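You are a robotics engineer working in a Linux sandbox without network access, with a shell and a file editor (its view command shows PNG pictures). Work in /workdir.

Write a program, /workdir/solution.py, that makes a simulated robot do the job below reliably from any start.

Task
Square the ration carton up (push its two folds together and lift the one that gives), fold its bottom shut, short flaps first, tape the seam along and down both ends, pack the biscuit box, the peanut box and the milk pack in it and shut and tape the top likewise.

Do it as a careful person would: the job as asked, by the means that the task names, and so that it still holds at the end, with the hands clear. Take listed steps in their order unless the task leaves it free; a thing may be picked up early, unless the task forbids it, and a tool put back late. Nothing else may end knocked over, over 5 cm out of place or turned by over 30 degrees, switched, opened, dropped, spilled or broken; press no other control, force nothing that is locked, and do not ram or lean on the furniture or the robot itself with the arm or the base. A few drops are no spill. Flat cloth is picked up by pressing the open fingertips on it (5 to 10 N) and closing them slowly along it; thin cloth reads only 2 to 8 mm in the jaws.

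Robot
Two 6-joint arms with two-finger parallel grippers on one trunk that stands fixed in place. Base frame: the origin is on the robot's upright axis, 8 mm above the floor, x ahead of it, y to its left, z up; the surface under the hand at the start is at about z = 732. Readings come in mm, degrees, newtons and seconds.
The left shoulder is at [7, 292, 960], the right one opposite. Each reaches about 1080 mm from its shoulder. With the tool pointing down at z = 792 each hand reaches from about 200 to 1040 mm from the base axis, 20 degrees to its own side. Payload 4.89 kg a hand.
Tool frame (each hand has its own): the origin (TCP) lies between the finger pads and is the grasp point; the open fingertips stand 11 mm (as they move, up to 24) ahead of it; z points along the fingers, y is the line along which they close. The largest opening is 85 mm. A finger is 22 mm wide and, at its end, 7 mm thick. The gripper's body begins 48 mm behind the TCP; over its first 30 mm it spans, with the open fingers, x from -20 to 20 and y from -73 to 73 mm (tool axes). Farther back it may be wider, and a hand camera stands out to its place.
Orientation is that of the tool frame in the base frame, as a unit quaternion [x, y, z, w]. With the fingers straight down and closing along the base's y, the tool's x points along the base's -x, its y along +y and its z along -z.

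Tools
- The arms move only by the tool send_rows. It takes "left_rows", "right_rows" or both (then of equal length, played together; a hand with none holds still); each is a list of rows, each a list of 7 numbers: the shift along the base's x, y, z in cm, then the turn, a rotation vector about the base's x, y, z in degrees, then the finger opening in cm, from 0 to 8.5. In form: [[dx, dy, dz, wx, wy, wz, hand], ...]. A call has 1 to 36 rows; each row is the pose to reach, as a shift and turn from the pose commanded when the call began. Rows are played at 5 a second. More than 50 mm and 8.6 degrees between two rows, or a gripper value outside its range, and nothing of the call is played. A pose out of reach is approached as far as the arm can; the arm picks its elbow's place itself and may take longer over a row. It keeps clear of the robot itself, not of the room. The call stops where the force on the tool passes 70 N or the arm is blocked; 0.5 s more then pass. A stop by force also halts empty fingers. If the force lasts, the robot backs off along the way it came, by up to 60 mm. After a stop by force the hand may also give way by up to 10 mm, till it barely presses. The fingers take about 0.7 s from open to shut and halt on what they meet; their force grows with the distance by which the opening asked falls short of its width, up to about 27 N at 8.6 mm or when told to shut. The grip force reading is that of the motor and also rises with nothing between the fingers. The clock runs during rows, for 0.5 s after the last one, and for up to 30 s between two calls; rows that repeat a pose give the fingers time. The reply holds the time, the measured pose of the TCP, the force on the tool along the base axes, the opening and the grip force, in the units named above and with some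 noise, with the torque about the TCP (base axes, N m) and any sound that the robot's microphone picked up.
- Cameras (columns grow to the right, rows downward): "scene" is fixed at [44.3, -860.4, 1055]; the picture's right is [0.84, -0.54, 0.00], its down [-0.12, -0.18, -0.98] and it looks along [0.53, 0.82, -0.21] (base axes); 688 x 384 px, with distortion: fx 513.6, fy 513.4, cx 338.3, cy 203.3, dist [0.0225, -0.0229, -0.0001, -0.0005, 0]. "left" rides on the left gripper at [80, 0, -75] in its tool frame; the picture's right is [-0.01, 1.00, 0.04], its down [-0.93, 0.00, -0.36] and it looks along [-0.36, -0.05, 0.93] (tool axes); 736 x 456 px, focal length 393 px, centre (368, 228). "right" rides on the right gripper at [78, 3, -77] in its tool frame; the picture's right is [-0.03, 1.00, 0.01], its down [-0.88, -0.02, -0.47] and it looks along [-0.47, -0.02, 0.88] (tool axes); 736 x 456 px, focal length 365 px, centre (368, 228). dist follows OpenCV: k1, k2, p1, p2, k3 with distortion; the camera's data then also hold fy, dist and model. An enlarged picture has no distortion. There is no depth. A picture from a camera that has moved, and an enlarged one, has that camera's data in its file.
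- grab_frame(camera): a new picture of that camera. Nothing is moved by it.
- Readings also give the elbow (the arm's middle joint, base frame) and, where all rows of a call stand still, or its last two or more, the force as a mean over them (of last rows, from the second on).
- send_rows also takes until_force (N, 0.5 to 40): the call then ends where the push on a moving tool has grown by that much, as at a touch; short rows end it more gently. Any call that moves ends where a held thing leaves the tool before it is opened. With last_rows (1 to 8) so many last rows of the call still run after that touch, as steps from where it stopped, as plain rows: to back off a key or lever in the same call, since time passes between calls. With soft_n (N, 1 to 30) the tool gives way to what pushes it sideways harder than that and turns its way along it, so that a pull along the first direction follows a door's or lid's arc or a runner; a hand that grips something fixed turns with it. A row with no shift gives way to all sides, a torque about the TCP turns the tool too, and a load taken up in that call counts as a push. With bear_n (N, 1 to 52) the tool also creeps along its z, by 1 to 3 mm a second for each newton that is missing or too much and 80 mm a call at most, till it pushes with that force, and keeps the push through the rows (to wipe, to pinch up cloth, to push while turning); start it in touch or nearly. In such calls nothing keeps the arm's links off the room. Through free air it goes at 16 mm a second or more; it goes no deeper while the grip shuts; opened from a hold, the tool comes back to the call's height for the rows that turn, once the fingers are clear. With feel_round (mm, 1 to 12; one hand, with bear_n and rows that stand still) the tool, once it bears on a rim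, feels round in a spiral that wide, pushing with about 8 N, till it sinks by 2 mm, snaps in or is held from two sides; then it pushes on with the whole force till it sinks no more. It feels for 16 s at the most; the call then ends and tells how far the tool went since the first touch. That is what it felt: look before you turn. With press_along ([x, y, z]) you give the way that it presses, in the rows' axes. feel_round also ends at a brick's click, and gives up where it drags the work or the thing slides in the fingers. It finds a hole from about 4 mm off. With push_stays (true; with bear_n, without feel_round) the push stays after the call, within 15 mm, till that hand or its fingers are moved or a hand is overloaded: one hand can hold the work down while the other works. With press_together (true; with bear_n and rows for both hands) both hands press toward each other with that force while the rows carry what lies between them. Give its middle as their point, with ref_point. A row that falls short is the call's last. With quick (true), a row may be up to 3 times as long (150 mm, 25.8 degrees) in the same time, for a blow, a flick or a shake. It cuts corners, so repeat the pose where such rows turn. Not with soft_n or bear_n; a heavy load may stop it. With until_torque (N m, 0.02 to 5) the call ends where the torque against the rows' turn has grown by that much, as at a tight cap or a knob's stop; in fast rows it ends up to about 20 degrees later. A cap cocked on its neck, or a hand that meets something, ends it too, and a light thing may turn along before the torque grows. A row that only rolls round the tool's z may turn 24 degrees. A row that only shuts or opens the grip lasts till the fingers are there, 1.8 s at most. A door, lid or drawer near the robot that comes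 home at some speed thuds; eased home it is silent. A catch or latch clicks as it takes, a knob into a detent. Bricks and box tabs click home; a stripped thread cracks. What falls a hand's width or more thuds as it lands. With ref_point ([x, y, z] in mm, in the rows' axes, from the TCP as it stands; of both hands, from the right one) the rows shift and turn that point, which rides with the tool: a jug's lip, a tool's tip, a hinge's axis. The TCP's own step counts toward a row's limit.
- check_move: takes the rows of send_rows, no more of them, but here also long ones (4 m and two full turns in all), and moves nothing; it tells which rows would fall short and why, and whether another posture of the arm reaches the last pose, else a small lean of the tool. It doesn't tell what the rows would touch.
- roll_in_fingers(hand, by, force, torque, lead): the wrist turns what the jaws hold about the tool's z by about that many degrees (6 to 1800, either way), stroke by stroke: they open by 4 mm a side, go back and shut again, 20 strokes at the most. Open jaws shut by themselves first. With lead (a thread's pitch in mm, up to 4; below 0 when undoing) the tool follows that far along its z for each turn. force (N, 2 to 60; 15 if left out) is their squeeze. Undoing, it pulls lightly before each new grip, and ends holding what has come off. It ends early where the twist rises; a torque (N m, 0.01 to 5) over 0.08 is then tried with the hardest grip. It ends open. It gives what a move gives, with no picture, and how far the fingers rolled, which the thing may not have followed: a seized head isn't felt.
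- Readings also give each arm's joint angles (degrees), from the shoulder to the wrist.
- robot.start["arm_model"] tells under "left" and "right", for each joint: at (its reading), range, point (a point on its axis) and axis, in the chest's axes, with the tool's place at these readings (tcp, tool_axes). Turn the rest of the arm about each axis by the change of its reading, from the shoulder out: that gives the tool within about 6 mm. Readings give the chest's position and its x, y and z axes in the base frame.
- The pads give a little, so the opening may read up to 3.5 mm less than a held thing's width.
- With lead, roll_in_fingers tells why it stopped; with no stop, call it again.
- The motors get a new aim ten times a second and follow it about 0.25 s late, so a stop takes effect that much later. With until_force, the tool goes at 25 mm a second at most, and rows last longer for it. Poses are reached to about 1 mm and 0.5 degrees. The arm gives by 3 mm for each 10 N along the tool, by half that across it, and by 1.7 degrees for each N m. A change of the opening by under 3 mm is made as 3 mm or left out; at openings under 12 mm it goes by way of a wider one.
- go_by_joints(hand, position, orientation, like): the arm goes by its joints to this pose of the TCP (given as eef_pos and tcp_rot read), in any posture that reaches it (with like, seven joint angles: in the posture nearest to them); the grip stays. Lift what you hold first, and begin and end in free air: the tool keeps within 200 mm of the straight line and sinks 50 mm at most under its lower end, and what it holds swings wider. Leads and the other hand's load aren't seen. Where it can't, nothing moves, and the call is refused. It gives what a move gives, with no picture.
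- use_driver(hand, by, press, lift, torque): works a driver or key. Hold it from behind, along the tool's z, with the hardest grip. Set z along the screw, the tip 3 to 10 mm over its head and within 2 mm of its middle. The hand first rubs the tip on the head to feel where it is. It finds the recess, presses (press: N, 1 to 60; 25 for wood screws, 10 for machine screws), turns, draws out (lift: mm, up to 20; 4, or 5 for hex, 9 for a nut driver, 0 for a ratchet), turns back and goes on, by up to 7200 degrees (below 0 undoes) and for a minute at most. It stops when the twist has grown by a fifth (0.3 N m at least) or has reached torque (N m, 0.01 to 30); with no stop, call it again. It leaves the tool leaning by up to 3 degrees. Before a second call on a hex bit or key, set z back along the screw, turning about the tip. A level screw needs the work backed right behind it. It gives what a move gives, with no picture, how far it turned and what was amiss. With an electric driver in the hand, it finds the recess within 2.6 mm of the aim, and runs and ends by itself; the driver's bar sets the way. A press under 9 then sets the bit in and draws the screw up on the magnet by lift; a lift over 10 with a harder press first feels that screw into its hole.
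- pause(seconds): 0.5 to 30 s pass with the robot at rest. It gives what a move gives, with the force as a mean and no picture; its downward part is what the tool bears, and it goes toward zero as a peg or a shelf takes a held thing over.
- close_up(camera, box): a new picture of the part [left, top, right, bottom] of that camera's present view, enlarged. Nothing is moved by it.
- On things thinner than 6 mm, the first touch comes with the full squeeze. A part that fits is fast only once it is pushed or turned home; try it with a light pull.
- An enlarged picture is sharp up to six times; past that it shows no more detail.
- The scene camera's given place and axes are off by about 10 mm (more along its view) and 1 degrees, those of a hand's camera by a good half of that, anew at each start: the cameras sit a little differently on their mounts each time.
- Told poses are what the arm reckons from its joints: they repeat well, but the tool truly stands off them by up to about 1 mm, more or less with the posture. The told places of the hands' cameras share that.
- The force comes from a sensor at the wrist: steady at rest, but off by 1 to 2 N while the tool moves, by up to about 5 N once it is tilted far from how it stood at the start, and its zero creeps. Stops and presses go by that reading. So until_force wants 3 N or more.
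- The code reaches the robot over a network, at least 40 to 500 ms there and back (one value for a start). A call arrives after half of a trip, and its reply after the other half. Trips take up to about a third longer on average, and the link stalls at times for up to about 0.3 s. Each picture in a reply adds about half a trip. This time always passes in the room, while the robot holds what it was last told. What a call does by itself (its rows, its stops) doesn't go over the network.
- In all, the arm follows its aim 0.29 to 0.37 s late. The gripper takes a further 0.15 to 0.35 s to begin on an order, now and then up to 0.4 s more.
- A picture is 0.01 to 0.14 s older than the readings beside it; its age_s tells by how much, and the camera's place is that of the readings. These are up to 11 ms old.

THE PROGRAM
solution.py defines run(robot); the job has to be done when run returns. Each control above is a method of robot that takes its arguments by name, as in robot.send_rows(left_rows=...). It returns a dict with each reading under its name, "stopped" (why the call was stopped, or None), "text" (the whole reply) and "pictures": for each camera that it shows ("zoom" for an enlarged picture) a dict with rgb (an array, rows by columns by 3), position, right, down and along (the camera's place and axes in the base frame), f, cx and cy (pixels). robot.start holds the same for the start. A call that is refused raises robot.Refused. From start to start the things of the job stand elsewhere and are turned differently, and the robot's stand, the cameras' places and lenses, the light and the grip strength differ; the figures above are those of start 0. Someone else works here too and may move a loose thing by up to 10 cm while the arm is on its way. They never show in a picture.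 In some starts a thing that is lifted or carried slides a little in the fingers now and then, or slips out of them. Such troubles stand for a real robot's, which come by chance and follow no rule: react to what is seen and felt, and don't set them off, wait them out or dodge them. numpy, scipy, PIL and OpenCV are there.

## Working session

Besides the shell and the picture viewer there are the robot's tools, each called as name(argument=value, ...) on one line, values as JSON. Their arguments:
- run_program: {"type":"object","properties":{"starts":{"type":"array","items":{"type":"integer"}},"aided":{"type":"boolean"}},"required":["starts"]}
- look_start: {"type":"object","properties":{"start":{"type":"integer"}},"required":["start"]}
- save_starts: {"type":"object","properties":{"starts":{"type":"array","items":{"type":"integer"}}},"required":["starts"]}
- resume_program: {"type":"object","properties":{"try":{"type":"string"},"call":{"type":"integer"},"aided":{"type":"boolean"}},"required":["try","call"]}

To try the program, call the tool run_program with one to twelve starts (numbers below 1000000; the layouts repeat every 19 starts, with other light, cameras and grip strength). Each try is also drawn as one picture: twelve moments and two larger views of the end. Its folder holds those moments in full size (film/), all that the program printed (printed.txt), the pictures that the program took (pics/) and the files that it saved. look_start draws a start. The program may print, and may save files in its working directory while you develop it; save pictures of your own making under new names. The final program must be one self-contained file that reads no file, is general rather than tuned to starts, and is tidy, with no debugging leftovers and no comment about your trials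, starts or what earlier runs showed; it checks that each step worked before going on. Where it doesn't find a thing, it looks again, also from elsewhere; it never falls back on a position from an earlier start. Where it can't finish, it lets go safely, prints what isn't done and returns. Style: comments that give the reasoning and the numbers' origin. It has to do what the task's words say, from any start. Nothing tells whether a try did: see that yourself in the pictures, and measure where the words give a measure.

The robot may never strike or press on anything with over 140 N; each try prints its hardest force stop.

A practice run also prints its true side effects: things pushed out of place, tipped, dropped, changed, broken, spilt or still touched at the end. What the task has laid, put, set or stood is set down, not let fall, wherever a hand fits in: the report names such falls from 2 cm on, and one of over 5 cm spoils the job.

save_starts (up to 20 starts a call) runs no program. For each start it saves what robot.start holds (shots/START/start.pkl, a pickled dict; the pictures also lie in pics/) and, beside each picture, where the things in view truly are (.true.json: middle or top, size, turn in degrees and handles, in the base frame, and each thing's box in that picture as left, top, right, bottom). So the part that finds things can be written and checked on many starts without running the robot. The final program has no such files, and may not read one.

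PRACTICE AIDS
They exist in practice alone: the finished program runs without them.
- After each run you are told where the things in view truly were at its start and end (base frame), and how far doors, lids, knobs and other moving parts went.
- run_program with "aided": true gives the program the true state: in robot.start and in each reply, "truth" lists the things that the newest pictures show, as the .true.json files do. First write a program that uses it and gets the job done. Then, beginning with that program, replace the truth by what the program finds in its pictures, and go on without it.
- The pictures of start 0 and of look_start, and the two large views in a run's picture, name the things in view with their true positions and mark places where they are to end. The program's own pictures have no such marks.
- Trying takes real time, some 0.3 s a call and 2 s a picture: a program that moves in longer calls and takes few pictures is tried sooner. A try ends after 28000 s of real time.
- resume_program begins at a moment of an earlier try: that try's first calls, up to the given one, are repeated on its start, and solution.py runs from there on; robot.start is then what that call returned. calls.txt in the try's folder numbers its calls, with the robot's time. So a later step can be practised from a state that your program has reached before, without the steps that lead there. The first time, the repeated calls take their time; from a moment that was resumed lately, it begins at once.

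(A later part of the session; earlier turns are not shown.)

```bash
cd /workdir && cat src/g_job.py
```

```text
# -------------------------------------------------------------------------------------- the job

SET_TIME = 10.0             # a crease held for that long keeps about 60 % of its bend
# Squeezes in mm that give some 10 N. Twice that crushes a box; under 5 N the jaws don't count it as held, and drive on.
SQUEEZE = {"biscuit box": 3.7, "peanut box": 3.7, "milk pack": 4.8}
TRIES = 4


class Job:
    def __init__(self, robot):
        self.hands = Hands(robot)
        self.scene = Scene(self.hands)
        self.steps = {"spread": SPREADING}
        self.bench = self.order = self.work_place = self.turning = None
        self.held = None            # the name of what a hand holds, that hand, and its path for putting it back
        self.gun_place = None       # where the gun lies between two uses
        self.gun_home = None        # where it belongs, if it had to be towed from there
        self.slots = {}             # where each of the goods that are not packed yet is to go
        self.strips = {RIM_INVERTED: 0, RIM_UPRIGHT: 0}

    def stages(self):
        return [("find the things", self.find_things),
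                ("square the carton up", self.square_up),
                ("stand it bottom up", self.stand_up),
                ("slide it to where there is room", lambda: self.slide_to_work(RIM_INVERTED)),
                ("fold the bottom's short flaps", lambda: self.fold_short(RIM_INVERTED)),
                ("fold the bottom's long flaps", lambda: self.fold_long(RIM_INVERTED)),
                ("tape the bottom", lambda: self.tape(RIM_INVERTED)),
                ("tip the carton onto its end", self.tip_over),
                ("set it upright", self.set_upright),
                ("slide it clear of the goods", self.assign_slots),
                ("open its top", self.spread),
                ("pack the biscuit box", lambda: self.pack("biscuit box")),
                ("pack the peanut box", lambda: self.pack("peanut box")),
                ("pack the milk pack", lambda: self.pack("milk pack")),
                ("slide the full carton to where there is room", lambda: self.slide_to_work(RIM_UPRIGHT)),
                ("fold the top's short flaps", lambda: self.fold_short(RIM_UPRIGHT)),
                ("fold the top's long flaps", lambda: self.fold_long(RIM_UPRIGHT)),
                ("tape the top", lambda: self.tape(RIM_UPRIGHT)),
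                ("put the tape gun back", self.return_gun),
                ("take the hands away", lambda: self.scene.travel(PARKED))]

    def persist(self, stage):
        """After a mishap, let go, put things in order and begin the stage anew."""
        for attempt in range(TRIES):
            try:
                if attempt and self.bench:
                    self.put_in_order()
                return stage()
            except Trouble as trouble:
                print(f"Letting go, because {trouble}.")
                self.let_go()
                if attempt == TRIES - 1:
                    raise

    def let_go(self):
        """Take the hands apart and up out of the work, and put back what is held."""
        hands, scene = self.hands, self.scene
        line = (hands.aim["right"] - hands.aim["left"])[:3, 3] * (1, 1, 0)
        parted = [shift(*side * line / norm(line)) @ hands.aim[hand] for hand, side in zip(HANDS, (-20, 20))]
        with contextlib.suppress(Trouble):
            if self.held and not len(hands.load[self.held[1]]):
                (name, hand, _), self.held = self.held, None
                scene.keep(name, place(*hands.aim[hand][:2, 3], scene.table, 0), scene.sizes[name])
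                scene.fallen.add(name)
            for hand in HANDS:
                if hands.width(hand) > hands.opening[hand] + 1 and not len(hands.load[hand]):
                    hands.grip(hand, hands.width(hand) + 16)
            if all(pose[2, 3] < scene.table + 220 for pose in parted):
                hands.move(HANDS, [parted], speed=60)
            for hand in HANDS:
                balls = hands.tool(hand)
                rise = scene.table + 2 * SPAN + 15 - (apply(hands.aim[hand], balls[:, :3])[:, 2] - balls[:, 3]).min()
                if rise > 0:
                    with contextlib.suppress(Trouble):
                        hands.move(hand, [shift(z=rise) @ hands.aim[hand]], speed=100)
            if self.held:
                self.put_back()
            scene.travel(PARKED)

    def put_in_order(self):
        scene = self.scene
        if self.held:
            self.put_back()
        scene.locate_carton()
        if "gun" in scene.fallen:   # it is heavy enough to have pushed the leaflet along
            scene.find_leaflet([], scene.pose["leaflet"][:3, 3] - 220 * X)
            scene.find_again("gun")
        if self.gun_place is not None and (scene.shapes["gun"] is not GUN or apart(scene.pose["gun"], self.gun_place, 30, 15)):
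            self.fetch_gun()

    @property
    def carton(self):
        return self.scene.pose["carton"]

    def best(self, step):
        return self.steps[step].best(self.carton, self.scene.obstacles("carton"))

    def way(self, step):
        return self.best(step)[1]

    def hover(self, name, goals, opening=SHUT):
        """Bring the hands to the poses that goals() gives for a thing, and see that it has stayed meanwhile."""
        scene, wanted = self.scene, 0.3 if name == "carton" else 0.5
        for _ in range(3):
            scene.travel(goals(), opening=opening)
            support, before = scene.still_there(name, [hand for hand, pose in goals().items() if pose is not PARKED[hand]]), scene.pose[name]
            if support > wanted:
                return
            scene.find_again(name)
            if apart(scene.pose[name], before, 20, 10):
                break
            wanted = support - 0.12     # it is there, and only shows poorly from so near
        raise Trouble(f"the {name} has moved")

    def hover_both(self, poses, opening=SHUT):
        self.hover("carton", lambda: dict(zip(HANDS, self.carton @ poses())), opening)

    def push_between(self):
        """How hard the hands press toward each other, but for the sensors' zero."""
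        line = (self.hands.aim["right"] - self.hands.aim["left"])[:3, 3]
        return (self.hands.force("right") - self.hands.force("left")) @ line / norm(line) / 2

    # Erecting

    def find_things(self):
        self.scene.survey()
        self.scene.locate_carton()
        self.bench = self.scene.bench()

    def drag_flat(self, route):
        """Slide the flat carton along a route under the fingertips."""
        if not route:
            return
        hands = self.hands
        grip = plan_drag(route, self.scene.obstacles("carton"))
        self.hover_both(lambda: shift(z=70) @ grip)
        hands.move(HANDS, [self.carton @ shift(z=12) @ grip], speed=120)
        for hand, pose in zip(HANDS, self.carton @ shift(z=-8) @ grip):
            if not hands.touch(hand, pose):
                raise Trouble("the flat carton was not felt")
        pressed = inv(self.carton) @ shift(z=-2.5) @ np.array([hands.aim[hand] for hand in HANDS])
        hands.move(HANDS, [self.carton @ pressed], hold=1)
        hands.move(HANDS, [pose @ pressed for pose, in refine([[pose] for pose in route], 20, 4)], speed=100, hold=1)
        hands.move(HANDS, [route[-1] @ shift(z=50) @ pressed], speed=120)
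        self.scene.keep_carton(FLAT, route[-1])
        self.scene.locate_carton()

    def square_up(self):
        hands = self.hands
        self.order = 1 if self.carton[1, 0] < 0 else -1
        self.steps.update(erecting_steps(self.order))
        for _ in range(2):          # it lags a little behind the fingers, so a tight place may take a second drag
            self.drag_flat(plan_erecting(self.bench, self.carton, self.order, self.scene.obstacles("carton"))[2]["slide"])
            if min(self.best("square")[0], self.best("stand")[0]) > 0:
                break
        aside = shift(y=self.way("square")[0])
        self.hover_both(lambda: aside @ fold_grip(-14, 70)[::self.order])

        # The fingers' edges have to meet the folds to a millimetre, so each hand feels for the table.
        hands.move(HANDS, [self.carton @ aside @ fold_grip(-14, 8)[::self.order]], speed=100, hold=1)
        if not any([hands.touch(hand, shift(z=-22) @ hands.aim[hand]) for hand in HANDS]):
            raise Trouble("the table was not felt")
        felt = [apply(hands.pose(hand), [(PAD, 0, tip_ahead(SHUT))])[0, 2] for hand in HANDS]
        if np.ptp(felt) > 4.5 and max(felt) > self.scene.table + 4:
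            raise Trouble("a finger came down on something")
        if np.ptp(felt) > 3:        # the lower one is beyond the table's edge
            felt = [max(felt)] * 2
        self.scene.set_table(np.mean(felt))
        self.bench.height = self.scene.table
        own = np.array([shift(z=height - np.mean(felt)) for height in felt])

        def go(path, **options):
            hands.move(HANDS, own @ self.carton @ aside @ np.array(path)[:, ::self.order], **options)

        go([fold_grip(-14), fold_grip(-4)], speed=50, hold=1)
        zero = self.push_between()
        go([fold_grip(9)], speed=15, hold=1)
        if self.push_between() - zero < 8:
            raise Trouble("the folds were not felt")
        go([opened_to(angle) for angle in (5, 10, 20, 30, 40)], speed=80, hold=1)
        if self.push_between() - zero > 30:
            raise Trouble("the fold did not give")
        # Bent to 135 degrees, as far as they go, the creases spring back to square.
        go([opened_to(angle) for angle in (*range(50, 131, 10), 135)], speed=80, hold=2)
        hands.wait(SET_TIME)
        go([opened_to(angle) for angle in (125, 115, 105, 95, 88)] + off_folds(), speed=80)
        self.scene.keep_carton(TUBE, self.carton)
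        self.scene.locate_carton(FLAT)
        if self.scene.shapes["carton"] is FLAT or abs(self.scene.sizes["carton"][0] - 90) > 12:
            raise Trouble("the carton did not stay square")

    # Moving the carton

    def roll(self, parts, outcome, goal):
        """One quarter turn between the two hands, from above the walls to above them again at the goal."""
        hands, scene, before = self.hands, self.scene, self.scene.shapes["carton"]
        self.hover_both(lambda: parts[0][0], SQUEEZE_OPENING)
        way = np.array([blend(self.carton, goal, min(k / 9, 1)) for k in range(len(parts[2]))])[:, None]
        approach, squeeze, carry, leave = [frame @ np.array(part) for frame, part in zip((self.carton, self.carton, way, goal), parts)]
        hands.move(HANDS, approach, speed=120, hold=2)
        zero = self.push_between()
        line = (squeeze[0, 1] - squeeze[0, 0])[:3, 3]
        tighter = np.array([shift(*side * line / norm(line)) for side in (1.5, -1.5)])
        for _ in range(5):
            hands.move(HANDS, squeeze, speed=50, hold=2)
            if self.push_between() - zero > 10:
                break
            squeeze, carry = tighter @ squeeze, tighter @ carry
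        else:
            raise Trouble("the carton was not felt between the hands")
        try:
            # Fingers that the load has pried apart count as losing their hold when they spring back, unless they are opening.
            hands.move(HANDS, carry, speed=150, hold=2, opening=SQUEEZE_OPENING + 4, carrying=True)
            hands.move(HANDS, leave, speed=60)
        except Trouble:             # it may have fallen either way
            self.let_go()
        scene.keep_carton(outcome, goal)
        scene.locate_carton(before)
        if scene.shapes["carton"] is before:
            raise Trouble("the carton did not turn")

    def stand_up(self):
        parts = quarter_turn(END, TUBE_PROFILE, -1, *self.way("stand"))
        self.roll([np.array(part)[:, ::self.order] for part in parts], carton_shape(RIM_INVERTED, 0, 0), self.carton)

    def tip_over(self):
        self.steps["over"] = turning_step((0, 1), (1, -1))
        self.turning = self.way("over")
        self.roll(turn_over_parts(0, *self.turning), on_end_shape(self.turning[0]), self.work_place)

    def set_upright(self):
        self.steps["upright"] = turning_step([1], self.turning[:1])
        self.roll(turn_over_parts(1, *self.way("upright")), carton_shape(RIM_UPRIGHT, 0, 0), self.work_place)

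    def pull(self, route, rim):
        """Slide the standing carton along a route by one of its upright flaps."""
        if not route:
            return
        hands, scene = self.hands, self.scene
        hand, pinch = plan_pinch(route, rim, scene.obstacles("carton"))
        self.hover("carton", lambda: {**PARKED, hand: self.carton @ shift(z=60) @ pinch}, 40)
        hands.move(hand, [self.carton @ pinch], speed=100)
        hands.grip(hand, SHUT)
        if not 1.5 < hands.width(hand) < 8:
            raise Trouble("the flap was not gripped")
        # The table's drag skews an untaped carton; a few fading swings let it spring square again.
        turned = wrap(yaw_of(route[2]) - yaw_of(route[0]))
        swings = [route[-1] @ turn(Z, np.sign(turned) * angle) for angle in (12, -9, 6, -3, 0) if abs(turned) > 30]
        hands.move(hand, [pose @ pinch for pose, in refine([[pose] for pose in route + swings], 20, 8)], speed=90, hold=2)
        hands.grip(hand, 40)
        hands.move(hand, [route[-1] @ shift(z=60) @ pinch], speed=120)
        scene.keep_carton(scene.shapes["carton"], route[-1])
        scene.locate_carton()
        if apart(self.carton, route[-1], 25, 12):
            raise Trouble("the carton did not follow the hand")

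    def slide_to_work(self, rim):
        scene = self.scene
        if rim == RIM_INVERTED:
            for name in FACES:
                scene.glance(name)
            self.ready_gun()
        room, _, ways = plan_work(self.bench, self.carton, rim, scene.obstacles("carton"))
        if room < -25:
            raise Trouble("there is no room to work on the carton")
        self.pull(ways["slide"], rim)
        self.steps.update(closing_steps(rim))
        self.work_place, shape = facing(self.carton), scene.shapes["carton"]
        scene.keep_carton(shape, self.work_place, (scene.sizes["carton"][0], *shape.sizes[1:]))

    def filling_route(self, slots):
        goods = [(self.scene.blocks[name][0], end) for name, end in slots.items()]
        return plan_filling(self.bench, self.carton, goods, self.scene.obstacles("carton"))

    def assign_slots(self):
        """A box goes to each end, and the tall pack last between them."""
        choices = [dict(zip(GOODS, (end, -end, 0))) for end in (1, -1)]
        (_, route), self.slots = max(((self.filling_route(slots), slots) for slots in choices),
                                     key=lambda plan: plan[0][0] - 12 * bool(plan[0][1]))
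        self.pull(route, RIM_UPRIGHT)

    # Folding

    def fold_short(self, rim):
        """Bent well past level, the short flaps stay down while the long ones come over them."""
        def at(angle):
            return np.array(short_flaps_at(rim, angle, *way))
< truncated lines 289-308 >
...self.scene.keep_carton(carton_shape(rim, 90, 52), self.carton)
        self.scene.locate_carton()

    def spread(self):
        """Bend the long flaps outward, to make room for the gripper and its camera."""
        def at(angle):
            return np.array(spread_at(angle, *way))

        way = self.way("spread")
        self.hover_both(lambda: shift(z=50) @ at(-25))
        self.hands.move(HANDS, [self.carton @ at(angle) for angle in (-25, *range(0, 91, 10))], speed=60, hold=2)
        self.hands.wait(SET_TIME)
        self.hands.move(HANDS, self.carton @ np.array([at(70), at(50), at(30), shift(z=60) @ at(30)]), speed=100)
        self.scene.keep_carton(carton_shape(RIM_UPRIGHT, 0, -52), self.carton)
        self.scene.locate_carton()

    # Handling the gun and the goods

    def take(self, name, hand, grip, width, margin, squeezes):
        """Grip a thing of that width. The fingers come open by a margin more, and shut to each of the
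        squeezes less until they hold it with 5 N."""
        hands, scene = self.hands, self.scene
        self.hover(name, lambda: {**PARKED, hand: shift(z=OVER[name == "gun"]) @ scene.pose[name] @ grip}, width + margin)
        if hands.move(hand, [scene.pose[name] @ grip], speed=25, hold=2, until_force=5):
            raise Trouble(f"the fingers came down on the {name}")
        for squeeze in squeezes:
            hands.grip(hand, max(width + 4, hands.opening[hand]))       # they make no step under 3 mm
            hands.grip(hand, width - squeeze)
            if hands.squeeze(hand) > 5:
                break
        if not hands.opening[hand] + 0.5 < hands.width(hand) or abs(hands.width(hand) - width) > 6:
            raise Trouble(f"the {name} was not gripped")
        del scene.blocks[name]

    def hold(self, name, hand, grip, balls, way_back):
        """Note what a hand holds. The grip and the balls are in the thing's frame; the way back ends just over the table."""
        self.held = (name, hand, way_back)
        self.hands.load[hand] = np.c_[apply(inv(grip), balls[:, :3]), balls[:, 3]]

    def release(self, margin):
        hand, self.held = self.held[1], None
        self.hands.load[hand] = NOTHING
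        self.hands.grip(hand, self.hands.width(hand) + margin)

    def put_back(self):
        hands, scene, (name, hand, path) = self.hands, self.scene, self.held
        scene.travel({**PARKED, hand: path[0]})
        with contextlib.suppress(OutOfReach):       # a little off its place it lies just as well
            hands.move(hand, path, speed=120, spin=30)
        with contextlib.suppress(OutOfReach):
            hands.touch(hand, shift(z=-40) @ path[-1], 7 if name == "gun" else 5)
        self.release(28 if name == "gun" else 18)
        scene.keep(name, self.gun_place.copy() if name == "gun" else scene.pose[name], scene.sizes[name])
        hands.move(hand, [shift(z=OVER[name == "gun"]) @ hands.aim[hand]], speed=120)

    def fetch_gun(self):
        """Bring a fallen gun back to its place and onto its plate. In a light grip on its butt it swings
        nose down, whichever side was up; a hard grip then keeps it so."""
        hands, scene, seen = self.hands, self.scene, self.scene.pose["gun"]
        lie = ON_ROLL if scene.shapes["gun"] is GUN_ON_ROLL else shift()
        hanging, hoisting, laying = plan_fetching(seen, lie, self.gun_place, scene.obstacles("gun"))
        self.take("gun", "right", inv(seen) @ hoisting[1], HANDLE_SIZE[1], 29, [2])
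        self.hold("gun", "right", hanging, GUN_BALLS, laying)
        hands.move("right", hoisting[2:], speed=80, hold=3)
        hands.grip("right", SHUT)
        scene.shapes["gun"] = GUN
        self.put_back()
        if not scene.locate("gun", self.gun_place):
            scene.fallen.add("gun")
            raise Trouble("the gun did not come to lie on its plate")

    def tow(self, route, grip):
        """Slide the lying gun along a route by its handle."""
        hands, scene = self.hands, self.scene
        self.take("gun", "right", grip, HANDLE_SIZE[1], 29, [HANDLE_SIZE[1]])
        scene.keep("gun", route[-1], scene.sizes["gun"])
        hands.move("right", [shift(z=1) @ pose @ grip for pose, in refine([[pose] for pose in route], 20, 8)], speed=80, spin=25, hold=2)
        hands.grip("right", HANDLE_SIZE[1] + 29)
        hands.move("right", [shift(z=OVER[1]) @ route[-1] @ grip], speed=120)
        scene.find_again("gun")
        if apart(scene.pose["gun"], route[-1], 25, 15):
            raise Trouble("the gun did not follow the hand")

    def rake(self):
        """Swing the butt of a gun that lies beyond the fingertips toward the arm, with the tall pack for a longer finger."""
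        hands, scene, name = self.hands, self.scene, "milk pack"
        if name not in scene.blocks:
            raise Trouble("the tape gun is out of reach")
        scene.find_again(name)
        grip, path, gun = plan_raking(scene.pose["gun"], scene.blocks[name][0], scene.obstacles("gun", name))
        self.pick_up(name, "right", grip)
        scene.travel({"right": path[0]})
        hands.move("right", path, speed=25, hold=2, until_force=6)
        hands.move("right", [shift(z=60) @ hands.aim["right"]], speed=80)
        scene.keep("gun", gun, scene.sizes["gun"])
        self.put_back()
        scene.find_again("gun")

    def ready_gun(self):
        """Tow a gun that lies too near to the arm or too far from it to where it can be picked up."""
        def plan():
            return plan_readying(scene.pose["gun"], scene.obstacles("gun"))

        scene = self.scene
        if gun_reach(scene.pose["gun"]) > 0:
            return
        if self.gun_home is None:
            self.gun_home = scene.pose["gun"]
        room, way = plan()
        if room < -8:
            self.rake()
            room, way = plan()
        if room < -8:
            raise Trouble("the tape gun is out of reach")
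        self.gun_place = None
        self.tow(*way)

    def return_gun(self):
        if self.gun_home is not None:
            self.gun_place = None
            self.scene.find_again("gun")
            route, grip = plan_returning(self.scene.pose["gun"], self.gun_home, self.scene.obstacles("gun"))
            if route:
                self.tow(route, grip)

    def pick_up(self, name, hand, grip):
        """Take one of the goods and lift it clear of the others."""
        size = self.scene.sizes[name]
        self.take(name, hand, grip, abs(grip[:2, 1]) @ size[:2], 16, (SQUEEZE[name], SQUEEZE[name] + 2.5))
        way_back = [shift(z=height) @ self.hands.aim[hand] for height in (LIFT, 25)]
        self.hold(name, hand, grip, np.array([(x * size[0] / 3, 0, 25, 32) for x in (-1, 0, 1)]), way_back)
        self.hands.move(hand, way_back[:1], speed=120)

    def nudge(self, name):
        """Drag a box into the open under a fingertip; the pad holds it better than the table does."""
        hands, scene = self.hands, self.scene
        hand, on, route = plan_nudge(self.bench, scene.blocks[name][0], self.slots[name], self.carton, self.around(name))
        self.hover(name, lambda: {**PARKED, hand: shift(z=OVER[0]) @ route[0] @ on})
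        hands.move(hand, [shift(z=15) @ route[0] @ on], speed=80)
        if not hands.touch(hand, shift(z=-8) @ route[0] @ on):
            raise Trouble(f"the {name} was not felt")
        on = inv(route[0]) @ shift(z=-1) @ hands.aim[hand]
        hands.move(hand, [pose @ on for pose in route] + [shift(z=OVER[0]) @ route[-1] @ on], speed=50)
        scene.keep(name, route[-1], scene.sizes[name])

    def around(self, name):
        return self.scene.obstacles(name, "carton") + opened_carton(self.carton)

    def pack(self, name):
        def plan():
            scene.find_again(name)
            return plan_packing(scene.blocks[name][0], self.slots[name], self.carton, self.around(name))

        hands, scene = self.hands, self.scene
        if name in scene.fallen and scene.lies_in_carton(name):
            scene.fallen.remove(name)
            del self.slots[name], scene.blocks[name]
        if name not in self.slots:
            return
        # It may have come to lie under a flap or against a neighbour.
        room, hand, grip, placing = plan()
        if room < -4:
            self.pull(self.filling_route(self.slots)[1], RIM_UPRIGHT)
            room, hand, grip, placing = plan()
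        if room < -4 and scene.sizes[name][2] < 60:
            self.nudge(name)
            room, hand, grip, placing = plan()

        placing = self.carton @ placing
        self.pick_up(name, hand, grip)
        scene.travel({hand: shift(z=OVER_SLOT) @ placing})
        hands.move(hand, [shift(z=150) @ placing], speed=80)
        if hands.move(hand, [shift(z=32) @ placing], speed=25, until_force=4.5):
            raise Trouble(f"the {name} caught on its way in")
        if not hands.touch(hand, shift(z=-20) @ placing):
            raise Trouble(f"the {name} did not meet the carton's floor")
        self.release(18)
        del self.slots[name]
        hands.move(hand, [shift(z=OVER_SLOT) @ placing], speed=100)
        scene.locate_carton()

    # Taping

    def tape(self, rim):
        """A strip that was heard to unwind all along counts unless bare card is seen; a second one always does."""
        if not self.strips[rim]:
            self.lay_strip(rim)
        if self.strips[rim] < 2 and self.scene.looks_bare(rim):
            self.lay_strip(rim)

    def hold_gun(self, grip):
        way_back = shift(z=5) @ np.array(gun_raising(self.gun_place, grip, self.scene.obstacles())[::-1])
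        self.hold("gun", "right", grip, GUN_BALLS, way_back)

    def lay_strip(self, rim):
        hands, scene, grip = self.hands, self.scene, GUN_GRIP
        scene.find_again("gun")
        self.ready_gun()
        self.take("gun", "right", grip, HANDLE_SIZE[1], 29, [HANDLE_SIZE[1]])
        if self.gun_place is None:
            self.gun_place = scene.pose["gun"]
        self.hold_gun(grip)
        hands.move("right", gun_raising(scene.pose["gun"], grip, scene.obstacles()), spin=42)

        # The roller has to run within 10 mm of the seam, so the other camera sees how the gun sits now.
        way, yaw = self.way("tape start"), yaw_of(self.carton)
        scene.travel({**PARKED, "right": shift(z=30) @ self.carton @ tape_start(rim, way[-1])[0] @ grip})
        roll = apply(hands.pose("right") @ inv(grip), [(40, -20, 28)])[0]
        views = [scene.look(left=(roll, (yaw + side, 65, 290, yaw + side)))[0] for side in (-45, -5)]
        grip, support = fit_held_gun(views, hands.pose("right"), grip)
        if support < 0.25:
            raise Trouble("the gun does not sit right in the fingers")
        self.hold_gun(grip)

        unwound = all(self.run_tape(rim, grip, *way))
        self.strips[rim] += unwound
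        self.put_back()
        scene.locate_carton()
        if not unwound:
            raise Trouble("the tape did not unwind all along")

    def run_tape(self, rim, grip, along, azimuth, tilt, elevation):
        """Lay one strip up the far end, along the seam and down the near end, and cut it. Tells for each
        of the three whether tape was heard to unwind."""
        hands, scene, carton, top = self.hands, self.scene, self.carton, top_of(rim)
        ahead, width, heard = carton[:3, 0], hands.width("right"), []

        def at(*guns):
            return [carton @ gun @ grip for gun in guns]

        def onward(forward, up=0.0):
            return [shift(*forward * ahead + up * Z) @ hands.aim["right"]]

        def lean(end, zero, height, angle, force=ON_END):
            """Ask for more force on an end till enough is felt or the fingers yield, and tell how much that took."""
            for _ in range(4):
                hands.move("right", at(gun_on(end, height, angle, force)), speed=25, hold=3)
                felt = end * (hands.force("right") - zero) @ ahead
                if felt > (2.2 if hands.width("right") > width + 0.6 else 5.2):
                    return force
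                force += min(ON_END - felt, 5)
            raise Trouble("the roller did not bear on the carton's end")

        def check():
            if hands.width("right") > width + 4:
                raise Trouble("the roller caught on an edge")

        # The left hand holds both long flaps down, until enough tape is laid to do that.
        scene.travel({"left": carton @ straddle(rim, along, azimuth, tilt, -75)}, opening=OPEN)
        hands.move("left", [carton @ straddle(rim, along, azimuth, tilt, 12)], speed=60, hold=2)
        hands.move("right", at(*tape_start(rim, elevation)), speed=100, hold=3)
        hands.hear("rip")
        lean(-1, hands.force("right"), top - TAB, elevation)
        hands.move("right", onward(0, TAB - 4), speed=25)
        heard.append(hands.hear("rip") > 0)
        # Pressed down on the very edge the roller would slip back, so it clears that by a hair.
        hands.move("right", at(*[gun_at(x - END, top + z, elevation) for x, z in ((-2, 5), (0, 14), (6, 13), (13, 11))]),
                   speed=25, hold=2)
        check()
        hands.press("right", onward(0), ON_SEAM, -Z)
        hands.press("right", onward(HANDOVER + END - 13), ON_SEAM, -Z)
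        check()

        hands.move("left", [carton @ straddle(rim, along, azimuth, tilt, -50)], speed=60)
        scene.keep_carton(carton_shape(rim, 90, 90), carton)
        scene.travel({"left": PARKED["left"]})
        hands.press("right", onward(END - 13 - HANDOVER), ON_SEAM, -Z)
        hands.move("right", onward(22), speed=25)
        check()
        heard.append(hands.hear("rip") > 3)

        # The gun leans over for the near end only beyond the edge: leaning, it gives too much to get past it.
        along, tilt, low = self.way("tape end")
        hands.move("right", at(*[gun_at(AT_WALL + 6, top + 8, angle) for angle in np.linspace(elevation, low, 11)],
                               gun_at(AT_WALL + 6, top - 7, low)), speed=80)
        scene.travel({"left": carton @ steady(rim, along, tilt, -30)})
        hands.move("left", [carton @ steady(rim, along, tilt, 10)], speed=30, hold=3)
        zero = hands.force("right")
        force = lean(1, zero, top - 7, low)
        # The push fades as the roller runs down, so it bears harder as far as the blade allows.
        lean(1, zero, top - TAB, low, force + (4 if low < BLADE_CLEAR else 1))
        check()
        heard.append(hands.hear("rip") > 0)
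        hands.move("right", at(*[gun_on(1, top - TAB, angle, 5) for angle in np.arange(low + 3, CUT + 1, 3)]), speed=60, hold=2)
        hands.move("right", at(*tape_end(rim)), speed=100)
        hands.move("left", [carton @ steady(rim, along, tilt, -40)], speed=60)
        return heard


def run(robot):
    job = Job(robot)
    stages = job.stages()
    for number, (_, stage) in enumerate(stages):
        try:
            job.persist(stage)
        except Trouble:
            print("Not done:", "; ".join(name for name, _ in stages[number:]))
            return
```

```bash
cd /workdir && cat src/e_hands.py src/f_scene.py
```

```text
# ------------------------------------------------------------------------------------ the hands

def sight(target, azimuth, tilt, distance, roll):
    """The tool's pose with its camera at that azimuth, tilt and distance from a target. The target lies
    20 degrees off the tool's axis, in the part of the picture that the fingers leave free."""
    return (place(*target, azimuth) @ turn(Y, tilt) @ turn(Z, roll - azimuth) @ turn(X, 180) @ shift(z=-distance)
            @ turn(Y, 20) @ shift(-79, 0, 76))


GIVE = 0.25                 # mm a newton: between the arm's stated give along the tool and across it
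NOTHING = np.zeros((0, 4))
PARKED = {"left": finger(430, 330, 1090, 180, 0), "right": finger(400, -620, 1090, 180, 0)}


class Hands:
    """Both arms: the poses commanded, moves along paths and round obstacles, and pictures."""

    def __init__(self, robot):
        self.robot, self.reading = robot, robot.start
        self.aim = {hand: self.pose(hand) for hand in HANDS}
        self.opening = {hand: min(OPEN, self.width(hand)) for hand in HANDS}
        self.load = dict.fromkeys(HANDS, NOTHING)       # what a hand holds, as balls in its frame
        self.cameras = {hand: Camera() for hand in HANDS}
        self.heard = []

    def pose(self, hand):
        pose = shift(*self.reading[hand + "_eef_pos"])
        pose[:3, :3] = Rotation.from_quat(self.reading[hand + "_tcp_rot"]).as_matrix()
        return pose

    def force(self, hand):
        return np.array(self.reading[hand + "_ft_force"], float)

    def width(self, hand):
        return self.reading[hand + "_gripper_width"]

    def squeeze(self, hand):
        return self.reading[hand + "_gripper_force"]

    def tool(self, hand, opening=None):
        return np.vstack([hand_balls(self.width(hand) if opening is None else opening), self.load[hand]])

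    def balls(self, hand):
        centres, radii, _ = arm_balls(hand, self.pose(hand)[None], hand_balls(self.width(hand)))
        return np.c_[centres[0], radii]

    def note(self, reply):
        self.reading = {**self.reading, **reply}
        self.heard += reply.get("heard", "").replace(",", " ").split()
        return reply

    def hear(self, sound):
        """How often that sound came since the last time of asking."""
        count, self.heard = self.heard.count(sound), []
        return count

    def wait(self, seconds):
        self.note(self.robot.pause(seconds=seconds))

    def view(self, hand):
        picture = self.note(self.robot.grab_frame(camera=hand))["pictures"][hand]
        return View(self.cameras[hand], picture, np.vstack([self.balls(each) for each in HANDS]))

    def rows(self, hands, steps):
        rows = {hand + "_rows": [] for hand in hands}
        for k, hand in enumerate(hands):
            last = np.zeros(3)
            for step, twist in (difference(self.aim[hand], poses[k]) for poses in steps):
                # Past half a turn the rotation vector has to grow on instead of flipping over.
                last = twist * (1 - 360 / norm(twist)) if norm(twist - last) > 180 else twist
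                rows[hand + "_rows"].append([*(step / 10).tolist(), *last.tolist(), self.opening[hand] / 10])
        return rows

    def can_follow(self, route):
        """Ask the robot, which knows its own body better than the model does, about all but the last step."""
        steps = refine(route, 30, 6)[:-1]
        with contextlib.suppress(self.robot.Refused):
            if steps:
                reply = self.note(self.robot.check_move(**self.rows(HANDS, steps[::1 + len(steps) // 36])))
                return "hand would fall short" not in reply["text"]
        return True

    def move(self, who, path, speed=220.0, spin=40.0, hold=0, opening=None, carrying=False, **options):
        """Follow a path: poses for one hand, or tuples of poses for a tuple of hands. Speeds are per second
        and hold counts rows at the end. Tells whether a touch, asked for by until_force, ended it."""
        hands, path = ((who,), [[pose] for pose in path]) if who in HANDS else (who, list(path))
        if opening is not None:
            self.opening.update(dict.fromkeys(hands, float(np.clip(opening, SHUT, OPEN))))
        steps = refine([[self.aim[hand] for hand in hands]] + path, speed / 5, spin / 5)
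        steps += steps[-1:] * hold
        for first in range(0, len(steps), 36):
            part, meant = steps[first:first + 36], dict(self.aim)
            try:
                reply = self.note(self.robot.send_rows(**self.rows(hands, part), **options))
            except self.robot.Refused as refusal:
                raise Trouble(f"a move was refused ({refusal})") from None
            meant.update(zip(hands, part[-1]))
            # A stop or a pose out of reach leaves the command where the tool is.
            short = "out of reach" in reply["text"] or "would meet" in reply["text"]
            let_go = bool(reply["stopped"]) and "left the tool" in reply["text"]
            loose = HANDS if let_go else hands if reply["stopped"] or short else ()
            self.aim = {hand: self.pose(hand) if hand in loose else meant[hand] for hand in HANDS}
            for hand in HANDS:      # fingers that reach the opening asked hold nothing
                if len(self.load[hand]) and (let_go and f"({hand} hand)" in reply["text"] or self.width(hand) < self.opening[hand] + 0.3):
                    self.load[hand] = NOTHING
                    raise Trouble("the load slipped from the fingers")
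            if let_go and carrying:
                raise Trouble("the carton slipped from the hands")
            if let_go:
                return self.carry_on(hands, meant, steps[first:], speed, spin, options)
            if reply["stopped"] and "until_force" in options:
                return True
            if reply["stopped"]:
                raise Trouble(f"a move was stopped ({reply['stopped']})")
            if short and max(norm(self.aim[hand][:3, 3] - meant[hand][:3, 3]) for hand in hands) > 12:
                raise OutOfReach("an arm did not reach its pose")
        return False

    def carry_on(self, hands, meant, steps, speed, spin, options):
        """Open fingers that leave the card count as losing a held thing, which halts both arms."""
        for hand in set(HANDS) - set(hands):
            self.move(hand, [meant[hand]], speed=40)
        reached = np.argmin([norm(poses[0][:3, 3] - self.aim[hands[0]][:3, 3]) for poses in steps[:36]])
        return self.move(hands, steps[reached:], speed, spin, **options)

    def touch(self, hand, beyond, force=4.0):
        """Go toward a pose till the hand meets something, and tell whether it did."""
        return self.move(hand, [beyond], speed=15, spin=10, hold=1, until_force=force)

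    def press(self, hand, path, force, direction, speed=40):
        """Follow a path while bearing on a surface. The command creeps along as far as the hand went and
        the arm gave."""
        self.move(hand, path, speed, hold=5, bear_n=force, press_along=direction.tolist())
        creep = (self.pose(hand) - self.aim[hand])[:3, 3] @ direction + GIVE * force
        self.aim[hand] = shift(*creep * direction) @ self.aim[hand]

    def grip(self, who, opening):
        hands = (who,) if who in HANDS else who
        if any(abs(self.opening[hand] - opening) > 0.1 for hand in hands):
            self.move(hands, [[self.aim[hand] for hand in hands]], hold=2, opening=opening)

    def routes(self, start, goal):
        """Ways from one posture to another, the plainest first: straight, over the top, one hand after
        the other, and by way of the parking poses or of poses scattered round the straight way."""
        def raised(poses, height, back=0.0):        # an outstretched arm has to draw back to rise
            return [shift(-back, 0, height) @ pose if norm(a - b) > 1 else pose for pose, a, b in zip(poses, start, goal)]

        yield [start, goal]
        parked, scatter = [PARKED[hand] for hand in HANDS], np.random.default_rng(0)
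        for height in (50, 120, 220):
            yield [start, raised(start, height), raised(goal, height), goal]
        for height in (0, 60, 160):
            up, over = raised(start, height), raised(goal, height)
            for via in ([up[0], over[1]], [over[0], up[1]]):
                yield [start, up, via, over, goal]
        for attempt in range(360):
            up, over = (raised(end, *scatter.uniform(0, (180, 150 * (attempt % 2)))) for end in (start, goal))
            via = []
            for a, b, rest in zip(up, over, parked):
                pose = blend(blend(a, b, scatter.uniform()), rest, min(1, scatter.uniform(0, 1.5)))
                pose = shift(*scatter.normal(0, attempt / 2, 3)) @ pose @ turn(scatter.normal(0, attempt / 8, 3))
                via.append(pose if norm(a - b) > 1 else a)
            yield [start, up, via, over, goal]

    def travel(self, goals, blocks, table, opening=None, spin=42.0):
        """Go through free air to the poses given by hand; the other hand stays as it is."""
        hands = tuple(hand for hand in HANDS if hand in goals)
        start = [self.aim[hand] for hand in HANDS]
        goal = [goals.get(hand, self.aim[hand]) for hand in HANDS]
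        tools = {hand: self.tool(hand, max(self.width(hand), (opening or 0) * (hand in goals))) for hand in HANDS}

        def room(postures):
            return gaps(dict(zip(HANDS, np.swapaxes(postures, 0, 1))), tools, blocks, table, hands)

        # Ask for 20 mm in every gap all the way, but near the ends for no more than they have themselves.
        # Ways that give this come first; then the best of those that at least touch nothing.
        def free_routes():
            first, last, tight = room([start]), room([goal]), []
            for route in self.routes(start, goal):
                found = room(refine(route, 20, 6))
                count = np.arange(found.shape[1])
                spare = (found - np.minimum(np.minimum(first + 2 * count, last + 2 * count[::-1]), 20)).min()
                if spare > -4:
                    yield route
                elif (found > np.minimum(np.minimum(first, last) - 8, 0)).all():
                    tight.append((-spare, len(tight), route))
            yield from (route for _, _, route in sorted(tight))

        chosen = next(filter(self.can_follow, itertools.islice(free_routes(), 8)), None)
        if chosen is None:
            raise OutOfReach("there is no free way for the arms")
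        self.move(hands, [[pose for hand, pose in zip(HANDS, poses) if hand in goals] for poses in chosen[1:]],
                  spin=spin, hold=1, opening=opening)
        # In free air the reading is the better guide, so the next move takes out what error is left.
        self.aim.update({hand: self.pose(hand) for hand in hands})

    def viewpoint(self, hand, target, wish, other, blocks, table, enough):
        """The pose nearest to the wish (azimuth, tilt, distance, roll) that leaves the arm enough room, with
        the other hand at its pose and nothing in the line of sight."""
        changes = np.array(list(itertools.product((0, -25, 25, -60, 60), (0, -12, 12, -25, 25), (0, -60, 70, 150),
                                                  (0, -30, 30, -65, 65, -110, 110))))
        poses = np.array([sight(target, *values) for values in wish + changes])
        both_poses = {each: (poses if each == hand else np.broadcast_to(other, poses.shape))[:, None] for each in HANDS}
        room = clearance(both_poses, {each: self.tool(each, OPEN) for each in HANDS}, blocks, table, (hand,))[:, 0]
        rays = np.linspace(apply(poses, [(79, 0, -76)])[:, 0], target, 16, axis=1)
        for block in blocks:
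            if block.distance(np.asarray(target)) > 0:
                room = np.minimum(room, np.maximum(15 + block.distance(rays[:, :-1]).min(1), 8))
        return poses[np.argmax(np.minimum(room, enough) - abs(changes) @ (0.08, 0.15, 0.03, 0.04))]


# ------------------------------------------------------------------------------------ the scene

OTHER = {"left": "right", "right": "left"}


def nearer_hand(point):
    """The gun lies far out on the right; for all else the left arm has the freer side."""
    return "left" if point[1] > -200 else "right"


class Scene:
    """Where the things are, kept up to date by looking."""

    def __init__(self, hands):
        self.hands = hands
        self.table = 738.0          # the stated height, good to 10 mm until it has been seen and felt
        self.pose, self.sizes, self.blocks = {}, {}, {}
        self.shapes = {name: faces[0] for name, faces in FACES.items()}
        self.fallen = set()         # what has slipped from a hand and may now lie anywhere, on any face
        self.calibration = None     # the views of the flat, and its pose in them

    def obstacles(self, *without):
        return [block for name, blocks in self.blocks.items() if name not in without for block in blocks]

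    def travel(self, goals, *without, **options):
        self.hands.travel(goals, self.obstacles(*without), self.table, **options)

    def look(self, **wishes):
        """A view by each hand named, as (target, wish for the viewpoint). An idle hand makes way. If the arms
        cannot get there they try roomier poses, and at worst look from where they are."""
        for enough in (30, 90):
            poses = {hand: self.hands.aim[hand] if len(self.hands.load[hand]) else PARKED[hand] for hand in HANDS}
            for hand, (target, wish) in wishes.items():
                poses[hand] = self.hands.viewpoint(hand, target, wish, poses[OTHER[hand]], self.obstacles(), self.table, enough)
            with contextlib.suppress(OutOfReach):
                self.travel({hand: poses[hand] for hand in HANDS if not len(self.hands.load[hand])}, opening=SHUT)
                break
        return [self.hands.view(hand) for hand in wishes]

    def look_with_both(self, target, azimuth, tilt, distance, roll):
        """The wish is for the left hand; the right one mirrors it."""
        return self.look(left=(target, (azimuth, tilt, distance, roll)), right=(target, (-azimuth, tilt, distance, -roll)))

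    def look_round(self, hand, target, *wishes):
        """Views by one hand, each (azimuth from the arm's foot, tilt, distance)."""
        foot = np.degrees(np.arctan2(*(ARM_BASE[hand] - target)[1::-1]))
        return [self.look(**{hand: (target, (foot + azimuth, tilt, distance, foot + azimuth))})[0]
                for azimuth, tilt, distance in wishes]

    def keep(self, name, pose, sizes=()):
        self.pose[name], self.sizes[name] = pose, sizes
        makers = {"gun": gun_blocks, "leaflet": leaflet_blocks}
        self.blocks[name] = makers[name](pose) if name in makers else [Block(pose.copy(), sizes)]

    def keep_carton(self, shape, pose, sizes=None):
        corners = np.concatenate([corners for _, corners in shape.solids(*(shape.sizes if sizes is None else sizes))])
        low, high = corners.min(0), corners.max(0)
        self.shapes["carton"], self.pose["carton"], self.sizes["carton"] = shape, pose, sizes
        self.blocks["carton"] = [Block(pose @ shift(*(low + high)[:2] / 2), (*(high - low)[:2], high[2]))]

    def survey(self):
        """Find everything. Until the leaflet is known, the hands stay above its height."""
        self.blocks["unknown"] = [Block(place(850, -150, self.table, 0), (1200, 1800, 255))]
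        self.hands.grip(HANDS, SHUT)
        views = []
        for ahead, apart in ((520, 200), (830, 200), (380, 80), (680, 380)):
            views += self.look(**{hand: ((ahead, side * apart - 180, self.table), (180, 20, 560, 180))
                                  for hand, side in zip(HANDS, (1, -1))})
            flat, score = spot(views, FLAT.patches, self.table, (650, -150), 480, range(0, 360, 6))
            if len(views) > 2 and score > 0.4:
                break
        else:
            raise Trouble("the flat carton was not found")

        # Seen from several sides and with the wrists rolled, the flat shows how the cameras really sit.
        middle = (flat @ FLAT_MIDDLE)[:3, 3]
        for wish in ((140, 28, 540, 230), (110, 38, 560, 120), (80, 22, 470, 20), (150, 20, 310, 150)):
            views += self.look_with_both(middle, *wish)
        flat, _, _ = settle(views, FLAT, flat, rise=15, reaches=(30, 16, 8, 4), cameras=list(self.hands.cameras.values()))
        self.table, self.calibration = flat[2, 3], (views[:], flat.copy())
        self.keep_carton(FLAT, flat)

        self.find_leaflet(views, middle)
        self.blocks["unknown"] = [Block(place(850, -150, self.table, 0), (1200, 1800, 110))]
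        for name in FACES:
            self.search(name, views, middle, 560)
        del self.blocks["unknown"]

    def find_leaflet(self, views, middle):
        """It stands somewhere behind the work. The views that this takes are added to those given."""
        for side in (0, -250, 250):
            views += self.look_with_both(middle + (300, side, 60), 160, 35, 600, 170)
            leaflet, score = spot(views, LEAFLET.patches, self.table, middle, 520, range(-90, 91, 3), self.blocks["carton"])
            if score > 0.3:
                return self.keep("leaflet", leaflet)
        raise Trouble("the leaflet, which the arms have to keep clear of, was not found")

    def set_table(self, height):
        """Take over the height that was felt, which also tells how far forward the cameras sit."""
        if self.calibration:
            (views, flat), self.calibration = self.calibration, None
            settle(views, FLAT, shift(z=height - flat[2, 3]) @ flat, cameras=list(self.hands.cameras.values()))
        for pose in list(self.pose.values()) + [block.pose for block in self.obstacles()]:
            pose[2, 3] += height - self.table
        self.table = height

    def bench(self):
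        under = [block.corners() for name in ("carton", *FACES) for block in self.blocks[name][:1]]
        return Bench(self.table, np.vstack(under + [apply(self.pose["leaflet"], outline(0, LEAFLET_WIDTH))]))

    def faces(self, name, doubt):
        """The ways a thing may lie. One of the goods that does not show at once may have been tipped over."""
        return FACES[name] if name in self.fallen or doubt and name in GOODS else [self.shapes[name]]

    def search(self, name, views, middle, reach):
        """Spot a small thing in the views so far, within reach of a point, and confirm it from close by;
        failing that, look over more of the table."""
        wrong = []
        for azimuth in (90, -90, 135, 45, -45, -135):
            taken = self.obstacles("unknown", "leaflet", name) + wrong[-2:]
            pose, score = max((spot(views, shape.patches, self.table, middle, reach, range(0, shape.period, 10), taken)
                               for shape in self.faces(name, wrong)), key=lambda result: result[1])
            if score > FAINT and self.locate(name, pose):
                return
            wrong.append(Block(pose, (90, 90, 60)))
            target = middle + 0.68 * reach * (X * cosd(azimuth) + Y * sind(azimuth))
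            views += self.look_round(nearer_hand(target), target, (0, 35, 480))
        raise Trouble(f"the {name} was not found")

    def locate(self, name, near):
        """Measure a small thing from close by. Tells whether it is there, within 130 mm of that pose."""
        target, taken = near[:3, 3] + 30 * Z, self.obstacles("unknown", "leaflet", name)
        hand, distance = nearer_hand(target), 400 if name == "gun" else 300
        views, best, enough = [], (None, None, 0), 0.42 if name == "gun" else 0.55
        for sides in (((50, 38), (-50, 38), (0, 10)), ((0, 45), (110, 30), (-110, 30))):
            views += self.look_round(hand, target, *[(*side, distance) for side in sides])
            # The newest views alone tell more if it was moved meanwhile.
            for some, shape in itertools.product({len(views), 3}, self.faces(name, len(views) > 3)):
                best = max(best, (*find(views[-some:], shape, self.table, target, 130, taken), shape), key=lambda result: result[2])
            if best[2] > 0.7:
                break
        if best[2] > enough:
            self.keep(name, *best[:2])
            self.shapes[name] = best[3]
            self.fallen.discard(name)
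        return best[2] > enough

    def locate_carton(self, *others):
        """Measure the carton, which the last step has left about as it is known to be, or in one of the other shapes."""
        expected, views = self.pose["carton"], []
        for wish in ((120, 40, 480, 120), (165, 35, 540, 165), (70, 35, 540, 70)):
            views += self.look_with_both(self.blocks["carton"][0].corners().mean(0), *wish)
            found = [(self.shapes["carton"], *settle(views, self.shapes["carton"], expected))]
            if found[0][3] < 0.6:
                yaws = yaw_of(expected) + np.arange(-60, 61, 6)
                found += [(shape, *find(views[-4:], shape, self.table, expected[:3, 3], 150, yaws=yaws))
                          for shape in (self.shapes["carton"], *others)]
            shape, pose, sizes, support = max(found, key=lambda result: result[3])
            if support > (0.6 if len(views) < 6 else 0.4):
                return self.keep_carton(shape, pose, sizes)
        raise Trouble("the carton does not look as it should")

    def find_again(self, name):
        if name == "carton":
            self.locate_carton()
        elif name in self.fallen or not self.locate(name, self.pose[name]):
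            last = self.pose[name][:3, 3]
            self.search(name, self.look_round(nearer_hand(last), last, (30, 25, 520), (-30, 25, 520)), last, 340)

    def still_there(self, name, hands):
        """How well the cameras of those hands, from where they are, see a thing in its known place."""
        views, shape, known = [self.hands.view(hand) for hand in hands], self.shapes[name], self.pose[name]
        pose, _, support = settle(views, shape, known, self.sizes[name], reaches=(8, 4))
        if name in GOODS:           # a box that has moved lengthwise still fits with its long edges
            elsewhere, _, better = find(views, shape, self.table, known[:3, 3], 110, self.obstacles("leaflet", name))
            pose = elsewhere if better > support + 0.05 else pose
        return support if norm((pose - known)[:3, 3]) < 9 else 0.0

    def glance(self, name):
        """See that a small thing is where it was, and find it again if not."""
        target = self.pose[name][:3, 3] + 30 * Z
        hand = nearer_hand(target)
        self.look_round(hand, target, (0, 25, 320))
        if self.still_there(name, [hand]) < 0.5:
            self.find_again(name)

    def lies_in_carton(self, name):
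        middle = self.pose["carton"][:3, 3]
        views = self.look_round(nearer_hand(middle), middle + 30 * Z, (60, 10, 440), (-60, 10, 440))
        return any(spot(views, shape.patches, self.table + 2 * BOARD, middle, 70, range(0, 180, 10))[1] > 3 * FAINT for shape in FACES[name])

    def looks_bare(self, rim):
        """Whether the far end, the seam or the near end is seen to lack tape."""
        carton, top, yaw = self.pose["carton"], top_of(rim), yaw_of(self.pose["carton"])
        far, near = apply(carton, [(-END - 65, 0, top - 20), (END, 0, top - 20)])
        views = self.look(right=(far, (yaw + 180, 15, 190, yaw + 90))) + self.look(left=(near, (yaw, 45, 270, yaw - 60)))
        down = top - np.linspace(12, 56, 8)
        return any(bare_share(views, carton, points, normal) > 0.25 for points, normal in (
            ([(-END, 0, z) for z in down], -X), ([(x, 0, top) for x in np.linspace(-95, 95, 20)], Z), ([(END, 0, z) for z in down], X)))
```

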